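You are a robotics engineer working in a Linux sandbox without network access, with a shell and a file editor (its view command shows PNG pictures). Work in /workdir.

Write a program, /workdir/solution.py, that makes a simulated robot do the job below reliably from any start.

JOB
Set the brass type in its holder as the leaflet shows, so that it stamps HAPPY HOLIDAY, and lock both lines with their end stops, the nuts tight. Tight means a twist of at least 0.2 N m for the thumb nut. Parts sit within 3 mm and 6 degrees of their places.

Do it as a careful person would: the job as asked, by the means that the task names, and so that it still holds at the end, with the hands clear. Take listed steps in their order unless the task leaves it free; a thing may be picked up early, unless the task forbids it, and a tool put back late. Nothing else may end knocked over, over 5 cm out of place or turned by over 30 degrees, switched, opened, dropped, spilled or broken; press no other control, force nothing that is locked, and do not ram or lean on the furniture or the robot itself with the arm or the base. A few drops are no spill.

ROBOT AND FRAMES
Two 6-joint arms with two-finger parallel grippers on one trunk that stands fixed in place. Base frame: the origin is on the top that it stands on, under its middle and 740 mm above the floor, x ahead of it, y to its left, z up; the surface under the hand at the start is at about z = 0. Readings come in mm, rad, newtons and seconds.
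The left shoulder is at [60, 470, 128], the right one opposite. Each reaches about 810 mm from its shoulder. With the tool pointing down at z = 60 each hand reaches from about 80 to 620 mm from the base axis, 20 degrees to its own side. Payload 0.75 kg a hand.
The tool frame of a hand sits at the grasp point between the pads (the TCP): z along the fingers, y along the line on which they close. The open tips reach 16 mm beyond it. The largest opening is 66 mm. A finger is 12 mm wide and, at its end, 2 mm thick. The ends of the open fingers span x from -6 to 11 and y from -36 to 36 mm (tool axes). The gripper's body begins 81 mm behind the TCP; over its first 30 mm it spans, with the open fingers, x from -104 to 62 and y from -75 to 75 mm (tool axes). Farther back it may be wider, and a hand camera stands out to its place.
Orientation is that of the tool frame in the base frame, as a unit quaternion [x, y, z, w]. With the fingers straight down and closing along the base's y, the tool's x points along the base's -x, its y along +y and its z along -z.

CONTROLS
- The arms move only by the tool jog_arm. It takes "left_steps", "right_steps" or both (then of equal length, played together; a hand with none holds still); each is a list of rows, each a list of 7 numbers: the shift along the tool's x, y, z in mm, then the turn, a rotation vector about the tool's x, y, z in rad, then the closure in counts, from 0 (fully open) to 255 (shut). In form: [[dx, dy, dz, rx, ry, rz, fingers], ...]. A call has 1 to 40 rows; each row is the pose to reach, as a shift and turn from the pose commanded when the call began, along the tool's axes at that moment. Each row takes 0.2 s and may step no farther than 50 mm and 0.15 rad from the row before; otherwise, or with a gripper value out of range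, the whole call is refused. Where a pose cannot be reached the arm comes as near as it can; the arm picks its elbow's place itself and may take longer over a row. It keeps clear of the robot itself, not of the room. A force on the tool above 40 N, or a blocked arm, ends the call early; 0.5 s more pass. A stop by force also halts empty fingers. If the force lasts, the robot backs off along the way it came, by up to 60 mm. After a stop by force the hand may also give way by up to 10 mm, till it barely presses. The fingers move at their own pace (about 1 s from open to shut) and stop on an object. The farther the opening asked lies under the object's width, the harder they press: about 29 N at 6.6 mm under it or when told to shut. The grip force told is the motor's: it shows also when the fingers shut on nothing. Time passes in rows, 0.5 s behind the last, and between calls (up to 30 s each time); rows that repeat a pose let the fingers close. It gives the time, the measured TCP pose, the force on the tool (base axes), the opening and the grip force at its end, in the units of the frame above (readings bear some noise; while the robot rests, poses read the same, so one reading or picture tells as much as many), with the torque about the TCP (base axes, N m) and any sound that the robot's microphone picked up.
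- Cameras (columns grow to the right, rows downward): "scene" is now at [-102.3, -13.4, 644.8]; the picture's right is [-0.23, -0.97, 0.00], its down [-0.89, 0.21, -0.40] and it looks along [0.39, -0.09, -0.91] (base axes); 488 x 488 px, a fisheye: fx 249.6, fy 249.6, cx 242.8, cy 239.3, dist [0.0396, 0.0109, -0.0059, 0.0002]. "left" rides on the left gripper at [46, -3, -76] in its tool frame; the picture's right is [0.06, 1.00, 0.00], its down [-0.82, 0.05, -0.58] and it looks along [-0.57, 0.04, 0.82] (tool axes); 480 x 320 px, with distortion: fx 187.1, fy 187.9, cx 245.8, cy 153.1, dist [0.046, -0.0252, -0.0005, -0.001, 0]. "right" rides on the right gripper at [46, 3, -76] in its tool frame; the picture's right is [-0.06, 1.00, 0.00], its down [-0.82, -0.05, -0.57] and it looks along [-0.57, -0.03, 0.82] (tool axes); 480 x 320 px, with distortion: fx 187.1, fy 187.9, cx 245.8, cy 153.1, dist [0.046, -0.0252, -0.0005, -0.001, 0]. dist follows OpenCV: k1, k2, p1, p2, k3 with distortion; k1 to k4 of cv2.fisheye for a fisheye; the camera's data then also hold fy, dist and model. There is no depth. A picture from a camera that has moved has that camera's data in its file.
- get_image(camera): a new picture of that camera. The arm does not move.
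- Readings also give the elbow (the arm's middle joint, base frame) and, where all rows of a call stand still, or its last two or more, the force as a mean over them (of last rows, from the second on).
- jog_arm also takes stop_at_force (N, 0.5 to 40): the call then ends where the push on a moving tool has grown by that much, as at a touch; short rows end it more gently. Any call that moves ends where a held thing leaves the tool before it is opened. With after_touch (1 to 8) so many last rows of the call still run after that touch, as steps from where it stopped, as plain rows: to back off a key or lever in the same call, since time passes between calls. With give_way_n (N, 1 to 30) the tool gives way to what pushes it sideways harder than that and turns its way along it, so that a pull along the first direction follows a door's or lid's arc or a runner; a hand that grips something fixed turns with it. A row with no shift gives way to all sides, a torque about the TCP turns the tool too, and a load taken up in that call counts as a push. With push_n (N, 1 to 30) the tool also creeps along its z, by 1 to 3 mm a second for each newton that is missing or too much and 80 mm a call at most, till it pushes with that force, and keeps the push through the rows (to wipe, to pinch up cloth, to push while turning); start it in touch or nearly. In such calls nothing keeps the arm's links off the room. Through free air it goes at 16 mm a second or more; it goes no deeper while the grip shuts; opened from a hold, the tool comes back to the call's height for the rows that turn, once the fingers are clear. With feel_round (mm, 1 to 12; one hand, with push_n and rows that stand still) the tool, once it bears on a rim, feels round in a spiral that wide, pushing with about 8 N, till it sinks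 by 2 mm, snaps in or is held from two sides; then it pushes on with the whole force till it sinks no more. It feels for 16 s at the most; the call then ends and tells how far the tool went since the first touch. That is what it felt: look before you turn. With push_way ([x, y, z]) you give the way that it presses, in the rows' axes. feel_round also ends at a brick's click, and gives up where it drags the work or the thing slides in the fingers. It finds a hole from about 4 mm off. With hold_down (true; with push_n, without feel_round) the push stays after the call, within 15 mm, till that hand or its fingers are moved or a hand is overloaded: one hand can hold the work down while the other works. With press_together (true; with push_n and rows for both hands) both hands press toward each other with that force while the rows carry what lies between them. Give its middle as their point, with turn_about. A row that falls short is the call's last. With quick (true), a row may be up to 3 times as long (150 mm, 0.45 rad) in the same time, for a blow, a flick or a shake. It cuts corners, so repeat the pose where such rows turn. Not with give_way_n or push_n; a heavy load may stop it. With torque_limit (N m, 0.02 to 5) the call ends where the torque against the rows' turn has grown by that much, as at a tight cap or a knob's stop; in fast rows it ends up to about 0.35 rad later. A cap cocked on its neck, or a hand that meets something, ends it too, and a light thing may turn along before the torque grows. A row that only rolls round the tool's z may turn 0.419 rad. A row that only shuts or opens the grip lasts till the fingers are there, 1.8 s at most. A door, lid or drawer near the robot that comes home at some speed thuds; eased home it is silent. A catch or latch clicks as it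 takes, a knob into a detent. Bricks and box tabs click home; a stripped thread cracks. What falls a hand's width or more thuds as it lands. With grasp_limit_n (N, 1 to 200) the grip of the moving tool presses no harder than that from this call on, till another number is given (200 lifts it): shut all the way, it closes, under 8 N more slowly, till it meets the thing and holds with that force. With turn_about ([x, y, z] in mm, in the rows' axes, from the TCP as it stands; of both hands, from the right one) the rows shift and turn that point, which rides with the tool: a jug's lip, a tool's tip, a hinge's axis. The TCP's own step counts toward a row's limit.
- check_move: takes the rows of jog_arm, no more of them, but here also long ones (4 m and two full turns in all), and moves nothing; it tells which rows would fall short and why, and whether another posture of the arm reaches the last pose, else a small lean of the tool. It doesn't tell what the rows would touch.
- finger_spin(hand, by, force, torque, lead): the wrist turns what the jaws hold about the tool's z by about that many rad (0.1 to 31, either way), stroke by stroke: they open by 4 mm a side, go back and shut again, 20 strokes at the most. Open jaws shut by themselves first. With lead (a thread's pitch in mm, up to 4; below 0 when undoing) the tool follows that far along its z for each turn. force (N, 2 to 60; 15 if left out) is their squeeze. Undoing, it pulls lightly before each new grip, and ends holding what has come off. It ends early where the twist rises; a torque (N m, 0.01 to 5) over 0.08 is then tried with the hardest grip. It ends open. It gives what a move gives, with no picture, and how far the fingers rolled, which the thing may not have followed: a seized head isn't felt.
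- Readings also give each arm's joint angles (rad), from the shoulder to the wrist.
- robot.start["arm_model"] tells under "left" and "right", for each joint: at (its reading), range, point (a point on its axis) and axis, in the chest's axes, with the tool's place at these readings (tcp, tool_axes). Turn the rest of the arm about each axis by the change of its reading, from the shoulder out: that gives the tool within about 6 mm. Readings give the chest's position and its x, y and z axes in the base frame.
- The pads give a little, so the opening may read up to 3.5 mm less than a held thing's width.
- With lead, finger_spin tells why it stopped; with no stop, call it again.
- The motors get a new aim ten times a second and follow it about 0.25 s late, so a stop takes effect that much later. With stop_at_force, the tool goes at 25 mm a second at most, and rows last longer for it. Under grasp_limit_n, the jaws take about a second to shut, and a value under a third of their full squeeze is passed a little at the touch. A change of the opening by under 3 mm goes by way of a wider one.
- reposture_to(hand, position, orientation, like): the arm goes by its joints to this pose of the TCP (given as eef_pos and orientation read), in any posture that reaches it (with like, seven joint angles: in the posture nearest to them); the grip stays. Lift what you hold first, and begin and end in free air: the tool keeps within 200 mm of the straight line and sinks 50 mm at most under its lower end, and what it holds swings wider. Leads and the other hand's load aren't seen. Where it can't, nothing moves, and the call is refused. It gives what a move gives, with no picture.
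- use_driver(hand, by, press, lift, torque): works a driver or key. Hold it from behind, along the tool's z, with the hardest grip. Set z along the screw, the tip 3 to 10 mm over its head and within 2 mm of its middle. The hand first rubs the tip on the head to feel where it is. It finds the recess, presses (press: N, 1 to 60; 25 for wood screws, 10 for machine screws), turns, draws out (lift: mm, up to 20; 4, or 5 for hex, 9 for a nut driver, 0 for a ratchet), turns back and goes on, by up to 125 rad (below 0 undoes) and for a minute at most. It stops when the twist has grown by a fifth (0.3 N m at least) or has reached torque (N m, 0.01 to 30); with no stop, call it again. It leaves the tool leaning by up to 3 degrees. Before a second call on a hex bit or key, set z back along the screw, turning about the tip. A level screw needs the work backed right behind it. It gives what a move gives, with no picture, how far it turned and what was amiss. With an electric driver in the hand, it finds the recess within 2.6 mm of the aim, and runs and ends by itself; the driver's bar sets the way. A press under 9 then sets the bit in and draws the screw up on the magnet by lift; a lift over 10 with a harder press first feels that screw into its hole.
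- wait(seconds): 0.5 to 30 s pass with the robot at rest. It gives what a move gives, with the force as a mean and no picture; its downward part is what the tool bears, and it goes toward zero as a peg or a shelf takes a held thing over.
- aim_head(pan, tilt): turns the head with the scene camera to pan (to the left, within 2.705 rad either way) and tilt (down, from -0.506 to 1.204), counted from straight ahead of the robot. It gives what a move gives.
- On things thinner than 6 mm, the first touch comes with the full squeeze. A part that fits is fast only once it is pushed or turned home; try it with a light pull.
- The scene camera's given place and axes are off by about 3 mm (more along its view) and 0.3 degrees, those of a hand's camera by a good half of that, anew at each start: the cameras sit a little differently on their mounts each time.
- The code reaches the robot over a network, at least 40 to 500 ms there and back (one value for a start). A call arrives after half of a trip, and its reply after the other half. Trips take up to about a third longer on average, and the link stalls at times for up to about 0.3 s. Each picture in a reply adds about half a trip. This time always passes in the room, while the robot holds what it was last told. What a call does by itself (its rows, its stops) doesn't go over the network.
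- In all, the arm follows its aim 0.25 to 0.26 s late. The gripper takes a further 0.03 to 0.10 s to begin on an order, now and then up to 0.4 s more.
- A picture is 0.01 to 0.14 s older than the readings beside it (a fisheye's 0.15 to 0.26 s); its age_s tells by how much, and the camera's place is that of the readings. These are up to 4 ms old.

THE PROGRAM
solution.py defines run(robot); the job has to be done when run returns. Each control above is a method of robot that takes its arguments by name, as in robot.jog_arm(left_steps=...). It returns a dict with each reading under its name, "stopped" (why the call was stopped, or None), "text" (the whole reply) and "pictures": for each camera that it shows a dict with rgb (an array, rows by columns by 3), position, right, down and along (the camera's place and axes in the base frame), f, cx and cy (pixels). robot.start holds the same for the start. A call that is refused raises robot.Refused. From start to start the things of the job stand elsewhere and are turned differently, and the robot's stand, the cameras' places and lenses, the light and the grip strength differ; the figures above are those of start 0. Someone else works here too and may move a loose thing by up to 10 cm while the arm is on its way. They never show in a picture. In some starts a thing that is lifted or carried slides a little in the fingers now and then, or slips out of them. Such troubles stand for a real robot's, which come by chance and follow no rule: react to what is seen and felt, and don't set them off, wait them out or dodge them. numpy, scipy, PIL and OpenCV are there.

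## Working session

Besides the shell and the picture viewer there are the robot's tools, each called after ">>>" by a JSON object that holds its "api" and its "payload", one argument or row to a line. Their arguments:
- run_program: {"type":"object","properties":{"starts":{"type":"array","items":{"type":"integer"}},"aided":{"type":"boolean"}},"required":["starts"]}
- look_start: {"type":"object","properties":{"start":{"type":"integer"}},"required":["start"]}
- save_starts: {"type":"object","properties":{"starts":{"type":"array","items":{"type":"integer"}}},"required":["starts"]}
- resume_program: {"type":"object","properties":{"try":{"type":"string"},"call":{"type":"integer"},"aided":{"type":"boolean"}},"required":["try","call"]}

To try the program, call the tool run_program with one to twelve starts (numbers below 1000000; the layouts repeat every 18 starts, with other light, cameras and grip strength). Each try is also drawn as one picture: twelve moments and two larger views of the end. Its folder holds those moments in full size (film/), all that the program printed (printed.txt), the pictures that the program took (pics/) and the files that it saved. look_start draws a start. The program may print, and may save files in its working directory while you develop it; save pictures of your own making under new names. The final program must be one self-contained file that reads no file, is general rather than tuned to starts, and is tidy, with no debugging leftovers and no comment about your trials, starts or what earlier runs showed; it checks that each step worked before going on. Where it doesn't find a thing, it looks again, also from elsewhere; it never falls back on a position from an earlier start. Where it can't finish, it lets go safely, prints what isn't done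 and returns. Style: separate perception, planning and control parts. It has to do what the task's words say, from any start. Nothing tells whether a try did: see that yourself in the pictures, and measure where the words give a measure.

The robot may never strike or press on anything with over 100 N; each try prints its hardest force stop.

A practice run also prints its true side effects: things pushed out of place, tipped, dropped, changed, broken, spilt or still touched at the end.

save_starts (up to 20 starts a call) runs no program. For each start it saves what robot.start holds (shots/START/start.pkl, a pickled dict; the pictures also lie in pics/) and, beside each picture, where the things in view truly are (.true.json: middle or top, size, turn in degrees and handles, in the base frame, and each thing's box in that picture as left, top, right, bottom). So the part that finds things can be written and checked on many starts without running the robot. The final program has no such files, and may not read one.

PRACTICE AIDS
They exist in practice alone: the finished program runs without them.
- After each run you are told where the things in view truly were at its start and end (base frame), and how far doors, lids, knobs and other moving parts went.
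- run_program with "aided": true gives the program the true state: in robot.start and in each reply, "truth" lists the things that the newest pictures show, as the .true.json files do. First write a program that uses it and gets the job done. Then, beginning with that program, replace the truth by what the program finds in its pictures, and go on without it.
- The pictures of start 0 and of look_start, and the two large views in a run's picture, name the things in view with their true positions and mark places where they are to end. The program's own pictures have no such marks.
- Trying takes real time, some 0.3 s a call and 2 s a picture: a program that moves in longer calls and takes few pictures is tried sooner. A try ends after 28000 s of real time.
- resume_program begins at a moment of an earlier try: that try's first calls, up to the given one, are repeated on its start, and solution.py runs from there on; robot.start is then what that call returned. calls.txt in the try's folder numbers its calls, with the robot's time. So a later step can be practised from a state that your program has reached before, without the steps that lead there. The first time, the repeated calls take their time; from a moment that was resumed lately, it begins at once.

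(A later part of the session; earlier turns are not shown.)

```bash
cd /workdir; cat src/3_table.py src/4_atlas.py
```

```text
# =============================================================================
# Perception: the whole table, from the head's camera
# =============================================================================

class TableView:
    """What the head's camera shows, drawn as a map: holder, trays, leaflet and loose things."""

    CELL, HEIGHT = 2.0, 9.0
    MIDDLE, HALF = (300.0, 0.0), (500.0, 800.0)

    def __init__(self, picture):
        self.points = grid(*self.HALF, self.CELL) + (*self.MIDDLE, self.HEIGHT)
        rgb = picture.read(picture.rgb, self.points)
        near = np.hypot(self.points[..., 0] - 250, self.points[..., 1]) < 400
        rgb *= TABLE_COLOUR / np.median(rgb[near & (rgb[..., 1] > 1.2 * rgb[..., 0])], 0)
        red, green, blue = np.moveaxis(np.log(rgb), -1, 0)
        self.light = green - np.log(TABLE_COLOUR[1])
        self.yellow = cv2.GaussianBlur((red + green) / 2 - blue, (0, 0), 1.5)
        self.bare = (red - green < -0.3) & (self.yellow < 0.2)
        self.grey = (red - green > -0.3) & (self.yellow < 0.2)
        self.holder = self._holder()
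        self.trays = [(pose, size) for pose, size in self._rectangles(opened(self.yellow > 0.22, 33))
                      if 170 < size[0] < 240 and 105 < size[1] < 160]
        self.on_holder = self._cells([] if self.holder is None else
                                     [(self.holder @ frame((PLATE_MIDDLE, 0, 0)), PLATE_SIZE)], 4)
        self.on_trays = self._cells(self.trays, 2)
        self.clutter = opened(~(self.bare | self.on_holder | self.on_trays), 27)
        self.leaflet = self._leaflet(picture.pose[:3, 3])
        ground = cv2.blur(np.float32(self.bare | self.on_holder | self.on_trays), (41, 41))
        self.on_table = (ground > 0.45) & ~grown(self.clutter, 7)
        for x, y, _, radius in ROBOT_BODY:
            self.on_table &= np.hypot(self.points[..., 0] - x, self.points[..., 1] - y) > radius - 8
        self.things = [(kind, pose) for kind, pose in self._brass() + self._stops()
                       if self.in_reach(pose[:3, 3])]

    @staticmethod
    def in_reach(point):
        return point[0] > -150 and abs(point[1]) < 620 and apart(np.abs(point), (60, 470)) < 720

    def _rectangles(self, mask):
        """The pose and size of the rectangle round each region, its longer side along x."""
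        for cells in regions(mask):
            points = np.float32(self.points[cells[:, 1], cells[:, 0], :2])
            corners = cv2.boxPoints(cv2.minAreaRect(points))
            short, long = sorted(np.diff(corners[:3], axis=0), key=np.linalg.norm)
            size = np.linalg.norm([long, short], axis=1) + self.CELL
            yield level(*corners.mean(0), 0, np.arctan2(long[1], long[0])), size

    def _cells(self, rectangles, margin):
        cells = np.zeros(self.light.shape, bool)
        for pose, size in rectangles:
            local = carry(inverse(pose), self.points)[..., :2]
            cells |= np.all(np.abs(local) < np.divide(size, 2) + margin, -1)
        return cells

    def _holder(self):
        plate = ~self.bare & (self.yellow < 0.2) & (self.light > -0.75)
        for pose, size in self._rectangles(opened(closed(plate, 19) & ~self.bare, 31)):
            if np.all(np.abs(size - PLATE_SIZE) < 22):
                yaw = wrap(yaw_of(pose) + np.pi / 2, np.pi) - np.pi / 2
                return level(*pose[:3, 3], yaw) @ frame((-PLATE_MIDDLE, 0, 0))
        return None

    def _leaflet(self, eye):
        """The middle of the leaflet's foot, with x pointing into it."""
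        white = self.grey & (self.light > 0.1) & (self.points[..., 0] > 200)
        cells = max(regions(self.clutter), key=lambda cells: white[cells[:, 1], cells[:, 0]].sum())
        rows = np.unique(cells[:, 1])
        front = self.points[rows, [cells[cells[:, 1] == row, 0].min() for row in rows]]
        x, y = (eye + (front - eye) * eye[2] / (eye[2] - self.HEIGHT))[:, :2].T
        lines = [np.polyfit(y[[first, first + 60]], x[[first, first + 60]], 1)
                 for first in range(0, len(y) - 60, 5)]
        foot = max((np.abs(np.polyval(line, y) - x) < 5 for line in lines), key=np.sum, default=[])
        if np.sum(foot) * self.CELL < 0.6 * LEAFLET_WIDTH:
            return None
        line = np.polyfit(y[foot], x[foot], 1)
        middle = (y[foot].min() + y[foot].max()) / 2
        return level(np.polyval(line, middle), middle, 0, -np.arctan(line[0]))

    def _brass(self):
        """Blocks of brass: type or nuts, which a hand's camera has yet to tell apart."""
        wood = np.median(self.yellow[self.on_trays]) if self.trays else 0
        excess = np.maximum(self.yellow - np.where(self.on_trays, wood, 0.05), 0)
        excess = cv2.GaussianBlur(np.float32(excess), (0, 0), 2.5)
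        peaks = (excess > 0.12) & (excess >= cv2.dilate(excess, disc(17))) & self.on_table
        return [("block", frame((*point[:2], 0))) for point in self.points[peaks]]

    def _stops(self):
        found = []
        for limit in (-0.55, -0.4, -0.25):
            dark = self.grey & (self.light < np.where(self.on_holder, -0.6, limit))
            for pose, size in self._rectangles(opened(closed(dark & self.on_table, 5), 7)):
                if (56 < size[0] < 90 and 14 < size[1] < 40
                        and all(apart(pose[:3, 3], other[:3, 3]) > 20 for other in found)):
                    found.append(pose)
        return [("stop", pose) for pose in found]

    def bare_spots(self, radius):
        """Points of the table with nothing on it within a radius."""
        room = cv2.distanceTransform(np.uint8(~opened(~self.bare, 5)), cv2.DIST_L2, 5) * self.CELL
        return self.points[::10, ::10, :2][room[::10, ::10] > radius]
# =============================================================================
# Perception: where everything is, and where the arms truly are
# =============================================================================

@dataclass(eq=False)
class Part:
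    """A thing that rests level: x, y, the height of its top, and its yaw."""
    kind: str
    state: np.ndarray
    size: tuple = None
    posture: str = "standing"
    prior: np.ndarray = None
    doubt: np.ndarray = None

    def __post_init__(self):
        self.state = np.array(self.state, float)
        self.size = self.size or SIZE.get(self.kind)

    @classmethod
    def at(cls, kind, pose, **more):
        return cls(kind, [*pose[:3, 3], yaw_of(pose)], **more)

    @property
    def pose(self):
        return level(*self.state)


Sighting = namedtuple("Sighting", "side joints mark place seen weights")


class Atlas:
    """Fits the things' poses and the arms' reading errors to all that the hands' cameras saw.

    An arm's errors are the offsets of its six joints and the shift and turn of its camera.
    """

    ERROR_DOUBT = np.r_[np.radians([1, 1, 1, 3, 3, 3]), [1.3] * 3, np.radians([0.2] * 3)]

    def __init__(self, chains):
        self.chains = chains
        self.errors = {side: np.zeros(12) for side in SIDES}
        self.reader = GlyphReader()
        self.table = self.holder = self.leaflet = None
        self.hints = []
        self.parts = []
        self.seated = []
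        self.marks = []
        self.sightings = []
        self.covariance = np.diag(np.tile(self.ERROR_DOUBT, 2) ** 2)

    def offsets(self, side):
        return self.errors[side][:6]

    def take_table(self, table):
        """Takes in a view from the head: forgets parts that are gone, and notes unknown things."""
        self.table = table
        if table.leaflet is not None:
            self.leaflet = table.leaflet
        if self.holder is None:
            self.holder = Part.at("holder", table.holder)
            self._add_mark(self.holder, (6, 6, 0.1, 0.03))
        self.parts = [part for part in self.parts if part.kind != "block" and any(
            apart(part.state, pose[:3, 3]) < 22 for _, pose in table.things)]
        self.hints = [Part(kind, [*pose[:2, 3], self.ground(pose[:3, 3])[0] + SIZE[kind][2],
                                  yaw_of(pose)])
                      for kind, pose in table.things if not self.is_seated(pose[:3, 3])]

    def is_seated(self, point):
        return any(np.all(np.abs(carry(inverse(part.pose), point)[:2])
                          < np.divide(part.size[:2], 2) + 10) for part in self.seated)

    def is_printed(self, pose):
        """Whether something seen is only a picture in the leaflet."""
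        x, y, _ = carry(inverse(self.leaflet), pose[:3, 3])
        return x > 5 and abs(y) < LEAFLET_WIDTH / 2 + 5

    def unexplained(self):
        """The things in the head's view for which no part is known."""
        hints, parts = list(self.hints), list(self.parts)
        for hint, part in sorted(itertools.product(hints, parts),
                                 key=lambda pair: apart(pair[0].state, pair[1].state)):
            if hint in hints and part in parts and apart(hint.state, part.state) < 24:
                hints.remove(hint)
                parts.remove(part)
        return hints

    def forget(self, part):
        self.parts = [other for other in self.parts if other is not part]
        hint = min(self.hints, key=lambda hint: apart(hint.state, part.state), default=None)
        if hint and apart(hint.state, part.state) < 24:
            self.hints.remove(hint)

    def expect(self, kind, pose):
        """Notes that a part has been put down, and should show near a pose."""
        self.hints.append(Part.at("stop" if kind == "stop" else "block", pose))

    def ground(self, point):
        """The height of what lies under a point, and its doubt."""
        def depth(pose, size):
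            return np.min(np.divide(size, 2) - np.abs(carry(inverse(pose), point[:3])[:2]))
        if depth(self.holder.pose @ frame((PLATE_MIDDLE, 0, 0)), PLATE_SIZE) > 0:
            return (PLATE_TOP + RAIL_TOP) / 2, 5.0
        inside = max((depth(*tray) for tray in self.table.trays), default=-np.inf)
        if -12 < inside < 18:
            return TRAY_FLOOR / 2, 3.0
        return TRAY_FLOOR * (inside > 0), 0.3

    def camera_pose(self, side, joints):
        errors, chain = self.errors[side], self.chains[side]
        return (chain.pose(joints + errors[:6]) @ frame(errors[6:9]) @ chain.mount
                @ frame(rotation=turn_matrix(errors[9:])))

    def correct(self, picture):
        picture.pose = self.camera_pose(picture.side, picture.joints)

    def absorb(self, picture):
        """Takes in a hand camera's picture, and returns the loose parts that it shows."""
        self.correct(picture)
        glyphs = [match for match in self.reader.read(picture)
                  if not self.is_seated(match.pose[:3, 3]) and not self.is_printed(match.pose)]
        seen = self._enter(picture, glyphs)
        hardware = []
        for thing in self.parts + self.unexplained():
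            kind = {"block": "nut"}.get(thing.kind, thing.kind)
            pose = level(*thing.state[:2], self.ground(thing.state)[0] + SIZE[kind][2],
                         thing.state[3])
            if (kind in ("nut", "stop") and picture.range_to(pose[:3, 3]) < 200
                    and picture.shows(pose[None, :3, 3])):
                match = find_hardware(picture, kind, pose, 15)
                if match and not self.is_seated(match.pose[:3, 3]) and all(
                        apart(match.pose[:3, 3], other.pose[:3, 3]) > 15
                        for other in hardware + glyphs):
                    hardware.append(match)
        seen += self._enter(picture, hardware)
        self.absorb_words(picture)
        return seen

    def _enter(self, picture, matches):
        """Ties each match to the part that it fits, or to a new part."""
        seen, matches = [], [(match, self._sighting(picture, match)) for match in matches]
        for match, sighting in sorted(matches, key=lambda pair: sum(
                part.kind == pair[0].kind for part in self.parts)):
            known = [(self._surprise(sighting._replace(mark=part)), index, part)
                     for index, part in enumerate(self.parts)
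                     if part.kind == match.kind and part in self.marks and part not in seen]
            if known and min(known)[0] < 5.0:
                part = min(known)[2]
            else:
                part = Part.at(match.kind, self.camera_pose(picture.side, picture.joints)
                               @ sighting.seen)
                self.parts = [other for other in self.parts
                              if other in seen or apart(other.state, part.state) > 16] + [part]
                self._add_mark(part, (100, 100, 3, 1))
            self.sightings.append(sighting._replace(mark=part))
            seen.append(part)
            if known and self._spread(sighting._replace(mark=part)) > 3:
                self._solve()
        if matches:
            self._solve()
            self.correct(picture)
        return seen

    def absorb_words(self, picture):
        middle = np.array([-RAIL_LENGTH / 2, 0, RAIL_TOP])
        probe = self._sighting(picture, Match("holder", self.holder.pose @ frame(middle), 1))
        reach = np.clip(4 * self._spread(probe._replace(mark=self.holder, place=middle)), 2.5, 25)
        words = find_words(picture, self.holder.pose, round(reach * 2) / 2)
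        self.sightings += [self._sighting(picture, match)._replace(mark=self.holder, place=place)
                           for place, match in words]
        if words:
            self._solve()
            self.correct(picture)

    def words_seen(self, side):
        return sum(each.mark is self.holder and each.side == side for each in self.sightings)

    def _add_mark(self, part, doubt):
        part.prior, part.doubt = part.state.copy(), np.array(doubt, float)
        self.marks.append(part)
        self.covariance = np.pad(self.covariance, (0, 4))
        self.covariance[-4:, -4:] = np.diag(part.doubt ** 2)

    @staticmethod
    def _sighting(picture, match):
        """A match in the camera's frame, weighted across the ray, along it and in yaw."""
        seen = inverse(picture.pose) @ match.pose
        distance = np.linalg.norm(seen[:3, 3])
        ray = seen[:3, 3] / distance
        across = np.cross((0, 1, 0), ray)
        across /= np.linalg.norm(across)
        sideways = np.hypot(0.3 * distance / picture.focal[0], 0.15)
        is_type = match.kind in TYPE_WIDTH
        weights = np.zeros((4, 4))
        weights[:3, :3] = [across / sideways, np.cross(ray, across) / sideways,
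                           ray * is_type / (0.025 * distance)]
        weights[3, 3] = (is_type or match.kind == "stop") / np.radians(5 if match.kind == "O" else 1.5)
        return Sighting(picture.side, picture.joints, None, np.zeros(3), seen, weights)

    def _linearised(self, sighting):
        """A sighting's weighted misfit, its slopes, and the unknowns that these belong to."""
        side, mark = sighting.side, sighting.mark
        tool, points, axes = self.chains[side].links(sighting.joints + self.offsets(side))
        camera = self.camera_pose(side, sighting.joints)
        place = carry(mark.pose, sighting.place)
        x, y, z = local = carry(inverse(camera), place)
        lever = place - mark.state[:3]
        to_camera = camera[:3, :3].T
        slopes = np.zeros((4, 16))
        slopes[:3, :6] = -to_camera @ np.cross(axes, place - points).T
        slopes[:3, 6:9] = -to_camera @ tool[:3, :3]
        slopes[:3, 9:12] = [[0, -z, y], [z, 0, -x], [-y, x, 0]]
        slopes[:3, 12:15] = to_camera
        slopes[:3, 15] = to_camera @ (-lever[1], lever[0], 0)
        slopes[3, :6], slopes[3, 9:12], slopes[3, 15] = -axes[:, 2], -camera[2, :3], 1
        period = np.pi if mark.kind in SAME_WHEN_TURNED else 2 * np.pi
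        misfit = np.r_[local - sighting.seen[:3, 3],
                       wrap(mark.state[3] - yaw_of(camera @ sighting.seen), period)]
        unknowns = np.r_[12 * SIDES.index(side) + np.arange(12),
                         24 + 4 * self.marks.index(mark) + np.arange(4)]
        return sighting.weights @ misfit, sighting.weights @ slopes, unknowns

    def _surprise(self, sighting):
        """How many standard deviations a sighting lies from what was expected."""
        misfit, slopes, unknowns = self._linearised(sighting)
        expected = slopes @ self.covariance[np.ix_(unknowns, unknowns)] @ slopes.T + 2 * np.eye(4)
        return np.sqrt(misfit @ np.linalg.solve(expected, misfit))

    def _spread(self, sighting):
        """How far from its expected place a mark may show, as a standard deviation."""
        _, slopes, unknowns = self._linearised(sighting)
        slopes = slopes[:2] / np.linalg.norm(sighting.weights[0])
        return np.sqrt(np.trace(slopes @ self.covariance[np.ix_(unknowns, unknowns)] @ slopes.T))

    def _solve(self):
        for part in self.parts:
            if part in self.marks:
                height, part.doubt[2] = self.ground(part.state)
                part.prior[2] = height + part.size[2]
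        doubt = np.concatenate([self.ERROR_DOUBT] * 2 + [mark.doubt for mark in self.marks])
        prior = np.concatenate([np.zeros(24)] + [mark.prior for mark in self.marks])
        for iteration in range(8):
            state = np.concatenate([*self.errors.values()] + [mark.state for mark in self.marks])
            normal, gradient = np.diag(doubt ** -2), (state - prior) / doubt ** 2
            for index, sighting in enumerate(self.sightings):
                misfit, slopes, unknowns = self._linearised(sighting)
                fresh = iteration == 0 and index >= len(self.sightings) - 12
                weight = 1.0 if fresh else 1 / (1 + misfit @ misfit / 16)
                normal[np.ix_(unknowns, unknowns)] += weight * slopes.T @ slopes
                gradient[unknowns] += weight * slopes.T @ misfit
            self.covariance = np.linalg.inv(normal)
            step = -self.covariance @ gradient
            state += step
            self.errors = dict(zip(SIDES, state[:24].reshape(2, 12)))
            for mark, values in zip(self.marks, state[24:].reshape(-1, 4)):
                mark.state = values
            if np.abs(step[:24] / doubt[:24]).max() < 0.05 and np.abs(step[24:]).max() < 3:
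                break
```

```bash
cd /workdir; cat src/5_plan.py src/6_arm.py
```

```text
# =============================================================================
# Planning: what is in the way
# =============================================================================

@functools.cache
def hand_outline(opening):
    """Points on the hand in the tool's frame, each with the room that it needs."""
    back, across, outer, sign = np.meshgrid((0, 3, 6, 10, 15, 21, 30, 45, 65), (0, 0.5, 1), (0, 1),
                                            (-1, 1))
    fingers = np.stack([-6 - 0.05 * back + across * (17 + 0.2 * back),
                        sign * (opening / 2 + outer * (3 + 0.42 * back)),
                        FINGERTIP - back, 0.5 + 0.05 * back], -1).reshape(-1, 4)
    body = itertools.product(np.linspace(-104, 62, 7), np.linspace(-75, 75, 7), (-81, -111), [4])
    camera = itertools.product((63,), (-22, 0, 22), (-64, -110), [4])
    wrist = itertools.product((-50, 0, 50), (-40, 0, 40), (-150, -200, -235), [4])
    return np.vstack([fingers, *body, *camera, *wrist])


class Room:
    """All that the hand must keep clear of, as upright boxes with rounded corners."""

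    def __init__(self, atlas, without=None):
        self.chains = atlas.chains
        holder, table = atlas.holder.pose, atlas.table
        solids = [(frame(), (5000, 5000), 0),
                  (holder @ frame((PLATE_MIDDLE, 0, PLATE_TOP)), PLATE_SIZE, 0.5),
                  (holder @ frame((15 - (RAIL_LENGTH + 15) / 2, 0, RAIL_TOP)),
                   (RAIL_LENGTH + 15, 90), 0)]
        solids += [(holder @ frame((STUD_X, y, STUD_TOP)), (0, 0), 3) for _, y in LINES]
        solids += [(holder @ frame((x, y, RAIL_TOP)), (0, 0), 8)
                   for x in BOLT_X for y in (-BOLT_Y, BOLT_Y)]
        for pose, (length, width) in table.trays:
            solids.append((raised(pose, TRAY_FLOOR), (length, width), 0))
            for sign in (-1, 1):
                solids += [(pose @ frame((sign * (length / 2 - 3), 0, TRAY_RIM)), (0, width), 6),
                           (pose @ frame((0, sign * (width / 2 - 3), TRAY_RIM)), (length, 0), 6)]
        if atlas.leaflet is not None:
            slope = LEAFLET_HEIGHT / np.cos(LEAFLET_LEAN)
            face = atlas.leaflet @ frame(rotation=rot("y", LEAFLET_LEAN - np.pi / 2))
            solids.append((face @ frame((slope / 2, 0, 8)), (slope + 10, LEAFLET_WIDTH), 15))
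        solids += [(frame((x, y, top)), (0, 0), radius) for x, y, top, radius in ROBOT_BODY]
        for part in atlas.parts + atlas.seated:
            if part is not without:
                round_part = part.kind == "nut"
                solids.append((part.pose, (0, 0) if round_part else part.size[:2], 13 * round_part))
        solids += [(hint.pose, hint.size[:2], 4) for hint in atlas.unexplained()]
        self.poses = np.array([inverse(pose)[:3] for pose, _, _ in solids])
        self.half = np.array([size for _, size, _ in solids], float)[:, :, None] / 2
        self.radius = np.array([radius for _, _, radius in solids], float)[:, None]

    def admits(self, side, tool, opening, margin=0.0):
        """Whether an arm can take a pose with ease, and with room for its hand and forearm."""
        chain = self.chains[side]
        joints = chain.joints(tool)
        if not chain.at_ease(joints):
            return False
        outline = hand_outline(opening)
        forearm = np.linspace(*chain.links(joints)[1][2:4], 8)
        points = np.vstack([carry(tool, outline[:, :3]), forearm])
        local = self.poses[:, :, :3] @ points.T + self.poses[:, :, 3:]
        beside = np.linalg.norm(np.maximum(np.abs(local[:, :2]) - self.half, 0), axis=1)
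        clearance = np.maximum(beside - self.radius, local[:, 2]).min(0)
        return bool(np.all(clearance > np.r_[outline[:, 3], [40] * len(forearm)] + margin))


# =============================================================================
# Planning: routes, views, grasps and moves
# =============================================================================

TRAVEL_HEIGHT, WIDE_OPEN = 85.0, 66.0

Slot = namedtuple("Slot", "kind place")
Grasp = namedtuple("Grasp", "hold width gap tilt cost")
Move = namedtuple("Move", "side part start grasp goal final")


def job_slots():
    """Every part's place in the holder's frame, in the leaflet's order."""
    slots = []
    for text, y in LINES:
        widths = np.array([TYPE_WIDTH[sign] for sign in text])
        slots += [Slot(sign, frame((x, y, PLATE_TOP + SIZE[sign][2])))
                  for sign, x in zip(text, widths / 2 - widths.cumsum())]
    for kind, under in (("stop", 0), ("nut", SIZE["stop"][2])):
        slots += [Slot(kind, frame((STUD_X, y, PLATE_TOP + under + SIZE[kind][2])))
                  for _, y in LINES]
    return slots


def pointing_down(yaw, tilt=0.0):
    return rot("z", yaw) @ rot("y", np.pi + tilt)


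def aloft(tool):
    return raised(tool, max(0.0, TRAVEL_HEIGHT - tool[2, 3]))


def straight(start, goal, step):
    """Poses along a line, after the start and up to the goal."""
    shift, turn = goal[:3, 3] - start[:3, 3], turn_vector(goal[:3, :3] @ start[:3, :3].T)
    count = int(max(np.linalg.norm(shift) / step, np.linalg.norm(turn) / 0.1)) + 1
    return [frame(start[:3, 3] + share * shift, turn_matrix(share * turn) @ start[:3, :3])
            for share in np.arange(1, count + 1) / count]


def tool_pose(part_pose, grasp):
    return part_pose @ inverse(grasp.hold)


def squeezed(hold, planned):
    """A part's pose in the tool once the fingers have centred and squared it."""
    turn = turn_vector(hold[:3, :3] @ planned[:3, :3].T)
    return frame((hold[0, 3], planned[1, 3], hold[2, 3]), rot("y", turn[1]) @ planned[:3, :3])


def make_grasp(part, turn, tilt, depth, gap, shift=0.0, cost=0.0):
    """A pinch at some depth under a part's top, `shift` along the part's x from its middle."""
    pinch = PINCH * (part.kind != "nut", 1, 1)
    tool = frame((shift, 0, -depth), pointing_down(*np.radians([turn, tilt]))) @ frame(-pinch)
    width = part.size[0 if turn % 180 == 90 else 1]
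    return Grasp(inverse(tool), width, gap, tilt, cost + abs(tilt) / 12 + 0.1 * (7 - gap) ** 2)


def grasps(part):
    """The ways to take a part from above, the best first."""
    turns = {"nut": range(0, 360, 30), "stop": (0, 180)}.get(part.kind, (0, 90, 180, 270))
    deepest = min(8.5, part.size[2] - 6)
    found = []
    for turn, tilt, shallower, gap, off_middle in itertools.product(
            turns, (0, -12, 12, -24, 24, -36, 36), (0, 1.5, 3), (7, 4, 2.5),
            (0, -22, 22) if part.kind == "stop" else (0,)):
        off_neighbour = min(0, part.size[0] / 2 - 8.5) * (turn % 180 == 0)
        found.append(make_grasp(part, turn, tilt, deepest - shallower, gap,
                                off_middle + off_neighbour, shallower + abs(off_middle) / 10))
    return sorted(found, key=lambda grasp: grasp.cost)


class Planner:
    """Chooses where the hands go, given all that the Atlas knows."""

    def __init__(self, atlas):
        self.atlas, self.chains = atlas, atlas.chains

    def parking(self, side):
        """A pose high up at the arm's own side, out of the other arm's way and of the view."""
        shoulder = self.chains[side].shoulder
        yaw = np.sign(shoulder[1]) * 1.1
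        return frame((*(shoulder + rot("z", yaw) @ (210, 0, 0))[:2], 250), pointing_down(yaw))

    def drawn_in(self, side, tool, radius, height):
        """A pose brought nearer to the shoulder and higher, but not turned."""
        shoulder = self.chains[side].shoulder
        out = (tool[:3, 3] - shoulder)[:2]
        out *= min(1, radius / np.linalg.norm(out))
        return frame((*(shoulder[:2] + out), max(height, tool[2, 3])), tool[:3, :3])

    def _swing(self, side, start, goal):
        """Poses for which the joints turn evenly and the height changes evenly."""
        chain = self.chains[side]
        first, last = chain.joints(start), chain.joints(goal)
        turn = np.abs(last - first)
        count = int(max(np.linalg.norm(goal[:3, 3] - start[:3, 3]) / 28,
                        turn[0] / 0.06, (turn[0] + turn[3] + turn[5]) / 0.12, turn[4] / 0.1) + 0.99)
        path = []
        for share in np.arange(1, count + 1) / max(count, 1):
            path.append(chain.pose(first + share * (last - first)))
            path[-1][2, 3] = start[2, 3] + share * (goal[2, 3] - start[2, 3])
        return path

    def route(self, side, start, goal, opening, without=None):
        """Poses that lead up, across and down from one pose to another, or None."""
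        room, up, over = Room(self.atlas, without), aloft(start), aloft(goal)
        detours = ((700, 0), (480, 115), (400, 140), (320, 170), (250, 220))
        for margin, (radius, height) in itertools.product((20, 0, -3), detours):
            stations = [up, *(self.drawn_in(side, end, radius, height) for end in (up, over)), over]
            across = sum((self._swing(side, *leg) for leg in itertools.pairwise(stations)), [])
            away = [min(apart(pose[:3, 3], end[:3, 3]) for end in (up, over)) for pose in across]
            if all(room.admits(side, pose, opening, min(margin, 0.12 * distance))
                   for pose, distance in zip(across, away)):
                return straight(start, up, 12) + across + straight(over, goal, 12)
        return None

    def way_home(self, side, start):
        """Poses that lead up, straight back toward the shoulder, and round to the parking pose."""
        up, home = aloft(start), self.parking(side)
        path = self.atlas.table and self.route(side, start, home, WIDE_OPEN)
        back = self.drawn_in(side, up, 260, 220)
        return path or straight(start, up, 12) + straight(up, back, 28) + self._swing(side, back, home)

    def practice_point(self, side):
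        """The middle of a group of things that an arm reaches with ease."""
        points = np.array([hint.state[:3] for hint in self.atlas.hints if hint.kind == "block"])
        near = np.linalg.norm(points[:, None] - points, axis=-1) < 95
        reach = np.linalg.norm((points - self.chains[side].shoulder)[:, :2], axis=1)
        best = np.argmax(near.sum(1) - np.maximum(np.abs(reach - 370) - 70, 0) / 30)
        return points[near[best]].mean(0)

    def strain(self, side, tool):
        """A cost that grows toward full stretch and toward the end of the wrist's roll."""
        joints = self.chains[side].joints(tool)
        return max(0, 1.4 - joints[2]) + 0.15 * joints[5] ** 2

    def views(self, point, sides=SIDES, earlier=(), tilts=(0, -15, 15, -30, 30), distance=65.0,
              margin=3.0):
        """Poses from which a hand's camera sees a point well, unlike the earlier ones if it can."""
        room, found = Room(self.atlas), []
        for side, yaw, tilt in itertools.product(sides, range(0, 360, 30), tilts):
            tool = aloft(frame(point, pointing_down(*np.radians([yaw, tilt])))
                         @ frame((0, 0, -distance)))
            novelty = min([2.0] + [np.linalg.norm(turn_vector(tool[:3, :3] @ pose[:3, :3].T))
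                                   for pose in earlier])
            found.append((self.strain(side, tool) + abs(tilt) / 40 - 1.5 * novelty, side, tool))
        return ((side, tool) for _, side, tool in sorted(found, key=lambda view: view[0])
                if room.admits(side, tool, WIDE_OPEN, margin))

    @staticmethod
    def can_grasp(room, side, pose, grasp):
        tool = tool_pose(pose, grasp)
        return (room.admits(side, tool, grasp.width + 2 * grasp.gap)
                and room.admits(side, aloft(tool), WIDE_OPEN))

    def moves(self, parts, slot):
        """Moves that bring one of these parts to a slot, or else nearer to it; the best first."""
        rooms = {part: Room(self.atlas, part) for part in parts}
        direct = [move for part in parts
                  for move in itertools.islice(self._direct(rooms[part], part, part.pose, slot), 12)]
        yield from sorted(direct, key=self._cost)
        for part in parts:
            yield from self._relays(rooms[part], part, slot)

    def _cost(self, move):
        return move.grasp.cost + sum(self.strain(move.side, tool_pose(pose, move.grasp))
                                     for pose in (move.start, move.goal))

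    def _direct(self, room, part, pose, slot, most=np.inf):
        """Moves from a pose into the slot; for type that is not standing, onto its foot."""
        if part.posture != "standing":
            yield from self._rightings(room, part, pose)
            return
        goal = self.atlas.holder.pose @ slot.place
        start_turns = (0, np.pi) if part.kind in SAME_WHEN_TURNED else (0,)
        goal_turns = np.arange(0, 2 * np.pi, np.pi / 3) if part.kind == "nut" else (0,)
        for grasp in grasps(part):
            if grasp.cost > most or not self._suits_slot(part.kind, grasp):
                continue
            for side, start_turn in itertools.product(SIDES, start_turns):
                start = pose @ level(0, 0, 0, start_turn)
                if self.can_grasp(room, side, start, grasp):
                    ends = sorted((goal @ level(0, 0, 0, turn) for turn in goal_turns),
                                  key=lambda end: self.strain(side, tool_pose(end, grasp)))
                    if self.can_grasp(room, side, ends[0], grasp._replace(gap=3)):
                        yield Move(side, part, start, grasp, ends[0], True)

    @staticmethod
    def _suits_slot(kind, grasp):
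        """Type and stops are set held across the channel, leaning away from the bar if at all."""
        tool = inverse(grasp.hold)
        if kind == "nut":
            return grasp.tilt == 0
        return abs(tool[1, 1]) > 0.9 and -0.01 < tool[0, 2] < 0.45 and abs(tool[0, 3]) < 15

    def _spots(self, part, near):
        """Bare places of the table, the nearest to a point first, well spread."""
        radius = 58 if part.kind == "stop" else 40
        others = [other for other in self.atlas.parts + self.atlas.hints if other is not part]
        chosen = []
        for spot in sorted(self.atlas.table.bare_spots(radius), key=lambda spot: apart(spot, near)):
            if (all(apart(spot, other.state) > radius + other.size[0] / 2 for other in others)
                    and all(apart(spot, other) > 50 for other in chosen)):
                chosen.append(spot)
        return chosen[:14]

    def _relays(self, room, part, slot):
        """Moves to a bare spot from which the part can be taken further."""
        starts = list(itertools.islice(
            ((side, grasp) for grasp in grasps(part) for side in SIDES
             if self.can_grasp(room, side, part.pose, grasp)), 6))
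        near = (self.atlas.holder.pose @ slot.place)[:3, 3]
        for most, (side, grasp) in itertools.product((0.5, 3.0), starts):
            for spot in self._spots(part, near):
                goals = sorted((level(*spot, part.size[2], yaw)
                                for yaw in np.radians(np.arange(0, 360, 30))),
                               key=lambda goal: self.strain(side, tool_pose(goal, grasp)))
                for goal in goals:
                    if (self.can_grasp(room, side, goal, grasp)
                            and next(self._direct(room, part, goal, slot, most), None)):
                        yield Move(side, part, part.pose, grasp, goal, False)
                        break

    def _rightings(self, room, part, pose):
        """Moves that tip a lying piece of type over the edge of its foot, onto a bare spot."""
        length, _, height = part.size
        edge = np.array([-length / 2, 0, -height])
        tipped = frame((0, 0, 1), rot("y", np.radians(-78))) @ frame(-edge)
        for (turn, tilt), gap, side in itertools.product(((0, 34), (180, -44)), (7, 4), SIDES):
            grasp = make_grasp(part, turn, tilt, height - 11, gap)
            if self.can_grasp(room, side, pose, grasp):
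                goals = [level(*spot, 0, yaw) @ tipped for spot in self._spots(part, pose[:3, 3])[:6]
                         for yaw in np.radians(np.arange(0, 360, 45))]
                goals.sort(key=lambda goal: self.strain(side, tool_pose(goal, grasp)))
                for goal in goals:
                    if self.can_grasp(room, side, goal, grasp):
                        yield Move(side, part, pose, grasp, goal, False)
                        break
# =============================================================================
# Control: one arm
# =============================================================================

class Mishap(Exception):
    """A step did not work."""


class Arm:
    """Takes a hand to true poses, making up for the arm's reading errors, sag and friction."""

    def __init__(self, robot, side, atlas):
        self.robot, self.side, self.atlas = robot, side, atlas
        self.chain = atlas.chains[side]
        self.closure = 0
        self.joints = self.opening = self.command = None
        self.command_known = False
        self._note(robot.start)

    def _note(self, reply):
        joints = np.array(reply[f"{self.side}_joint angles"])[Chain.JOINTS] * self.chain.signs
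        rest = reply[f"{self.side}_eef_pos"] - self.chain.pose(joints)[:3, 3]
        self.joints = joints + np.linalg.pinv(self.chain.jacobian(joints)[:3]) @ rest
        self.opening = reply[f"{self.side}_opening"]

    @property
    def pose(self):
        return self.chain.pose(self.joints + self.atlas.offsets(self.side))

    def _aim(self, joints, way=np.zeros(6, int)):
        """The command that moves each joint to a reading from below (1) or above (-1), or holds it."""
        reach = apart(self.chain.links(joints)[1][3], self.chain.shoulder)
        forward = np.radians([0.25, -0.12, 0.3, 0.42, 0.4, 0.28])
        backward = np.radians([-0.25, -0.004 * reach, -1.1, -0.42, -0.55, -0.28])
        lead = (forward + backward) / 2 + 0.45 * way * (forward - backward)
        return joints + lead

    def lose_command(self):
        """After a call that ended by itself, the command can only be guessed."""
        self.command, self.command_known = self.chain.pose(self._aim(self.joints)), False

    def pin_command(self):
        """Sets the command anew where the hand is. This needs free air."""
        aim = self._aim(self.joints)
        pose = self.chain.pose(aim)
        self._note(self.robot.reposture_to(
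            hand=self.side, position=pose[:3, 3].tolist(),
            orientation=Rotation.from_matrix(pose[:3, :3]).as_quat().tolist(),
            like=np.insert(aim * self.chain.signs, 2, 0).tolist()))
        self.command, self.command_known = pose, True

    def _play(self, commands):
        while commands:
            steps = [inverse(self.command) @ pose for pose in commands[:40]]
            rows = [[*step[:3, 3].tolist(), *turn_vector(step[:3, :3]).tolist(), self.closure]
                    for step in steps]
            rows = list(itertools.takewhile(lambda row: np.linalg.norm(row[3:6]) < 2.6, rows))
            reply = self.robot.jog_arm(**{f"{self.side}_steps": rows})
            self._note(reply)
            if reply["stopped"] or "approached as far as" in reply["text"]:
                self.lose_command()
                raise Mishap(f"the {self.side} arm stopped: {reply['stopped'] or 'out of reach'}")
            self.command, commands = commands[len(rows) - 1], commands[len(rows):]

    def _drive(self, postures, keep_pressing=False, extra_lead=np.zeros((3, 6))):
        """Goes through postures, and ends in ever shorter steps so as not to overshoot."""
        steps = np.diff([self.joints, *postures], axis=0)
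        ways = np.sign(steps).astype(int) * (np.abs(steps) > 3e-4)
        aims = [self._aim(joints, way) + extra_lead[way, np.arange(6)]
                for joints, way in zip(postures, ways)]
        halvings = int(np.clip(np.log2(np.abs(steps[-1]).max() / 8e-4 + 1), 1, 5))
        aims[-1:-1] = [aims[-1] - steps[-1] / 2 ** count for count in range(1, halvings + 1)]
        aims += [aims[-1]] + ([] if keep_pressing else [self._aim(postures[-1])])
        commands = [self.command]
        for aim in aims:
            commands += straight(commands[-1], self.chain.pose(aim), 45)
        self._play(commands[1:])
        return ways[-1]

    def follow(self, path, keep_pressing=False):
        offsets = self.atlas.offsets(self.side)
        self._drive([self.chain.joints(pose) - offsets for pose in path], keep_pressing)

    def go(self, goal, step=12.0, keep_pressing=False):
        self.follow(straight(self.pose, goal, step), keep_pressing)

    def miss(self, goal, point=PINCH):
        """How far a point of the tool is from where a goal has it."""
        return carry(goal, point) - carry(self.pose, point)

    def settle(self, goal, point=PINCH, tolerance=0.35):
        """Brings a point of the tool to its place. Small errors are left to shoulder and wrist."""
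        extra_lead = np.zeros((3, 6))
        for _ in range(6):
            miss, twist = self.miss(goal, point), turn_vector(goal[:3, :3] @ self.pose[:3, :3].T)
            if (np.hypot(*miss[:2]) < tolerance and abs(miss[2]) < tolerance + 0.5
                    and abs(twist[2]) < 0.015 and np.hypot(*twist[:2]) < 0.025):
                return
            before = self.joints
            true_joints = before + self.atlas.offsets(self.side)
            change = self.chain.joints(goal) - true_joints
            if np.linalg.norm(miss) < 3 and np.hypot(*twist[:2]) < 0.02:
                slopes = self.chain.jacobian(true_joints, point)[[0, 1, 2, 5]]
                change = np.zeros(6)
                if abs(miss[2]) > tolerance + 0.3:
                    change[1] = miss[2] / slopes[2, 1]
                rest = np.r_[miss, twist[2]] - slopes @ change
                change[3:] = np.linalg.solve(slopes[[0, 1, 3], 3:], rest[[0, 1, 3]])
            way = self._drive([before + change], extra_lead=extra_lead)
            short = np.clip(before + change - self.joints, -0.004, 0.004) * np.abs(way)
            extra_lead[way, np.arange(6)] += 0.6 * short
        if np.linalg.norm(self.miss(goal, point)) > tolerance + 2:
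            raise Mishap(f"something is in the {self.side} hand's way")

    def relax(self):
        """Takes the strain out of the arm where it stands."""
        self._drive([self.joints])

    def set_fingers(self, opening):
        closure = round(255 * (1 - np.clip(opening / WIDE_OPEN, 0, 1)))
        if closure != self.closure:
            self.closure = closure
            self._play([self.command] * 2)

    def spin(self, angle, **options):
        """Turns what the fingers hold, stroke by stroke, and tells how that went."""
        reply = self.robot.finger_spin(hand=self.side, by=angle, **options)
        self._note(reply)
        self.closure = round(255 * (1 - min(self.opening / WIDE_OPEN, 1)))
        self.lose_command()
        return reply

    def picture(self):
        data = self.robot.get_image(camera=self.side)["pictures"][self.side]
        picture = HandPicture(data, self.side, self.chain, self.opening)
        self.joints = picture.joints
        self.atlas.correct(picture)
        return picture
```

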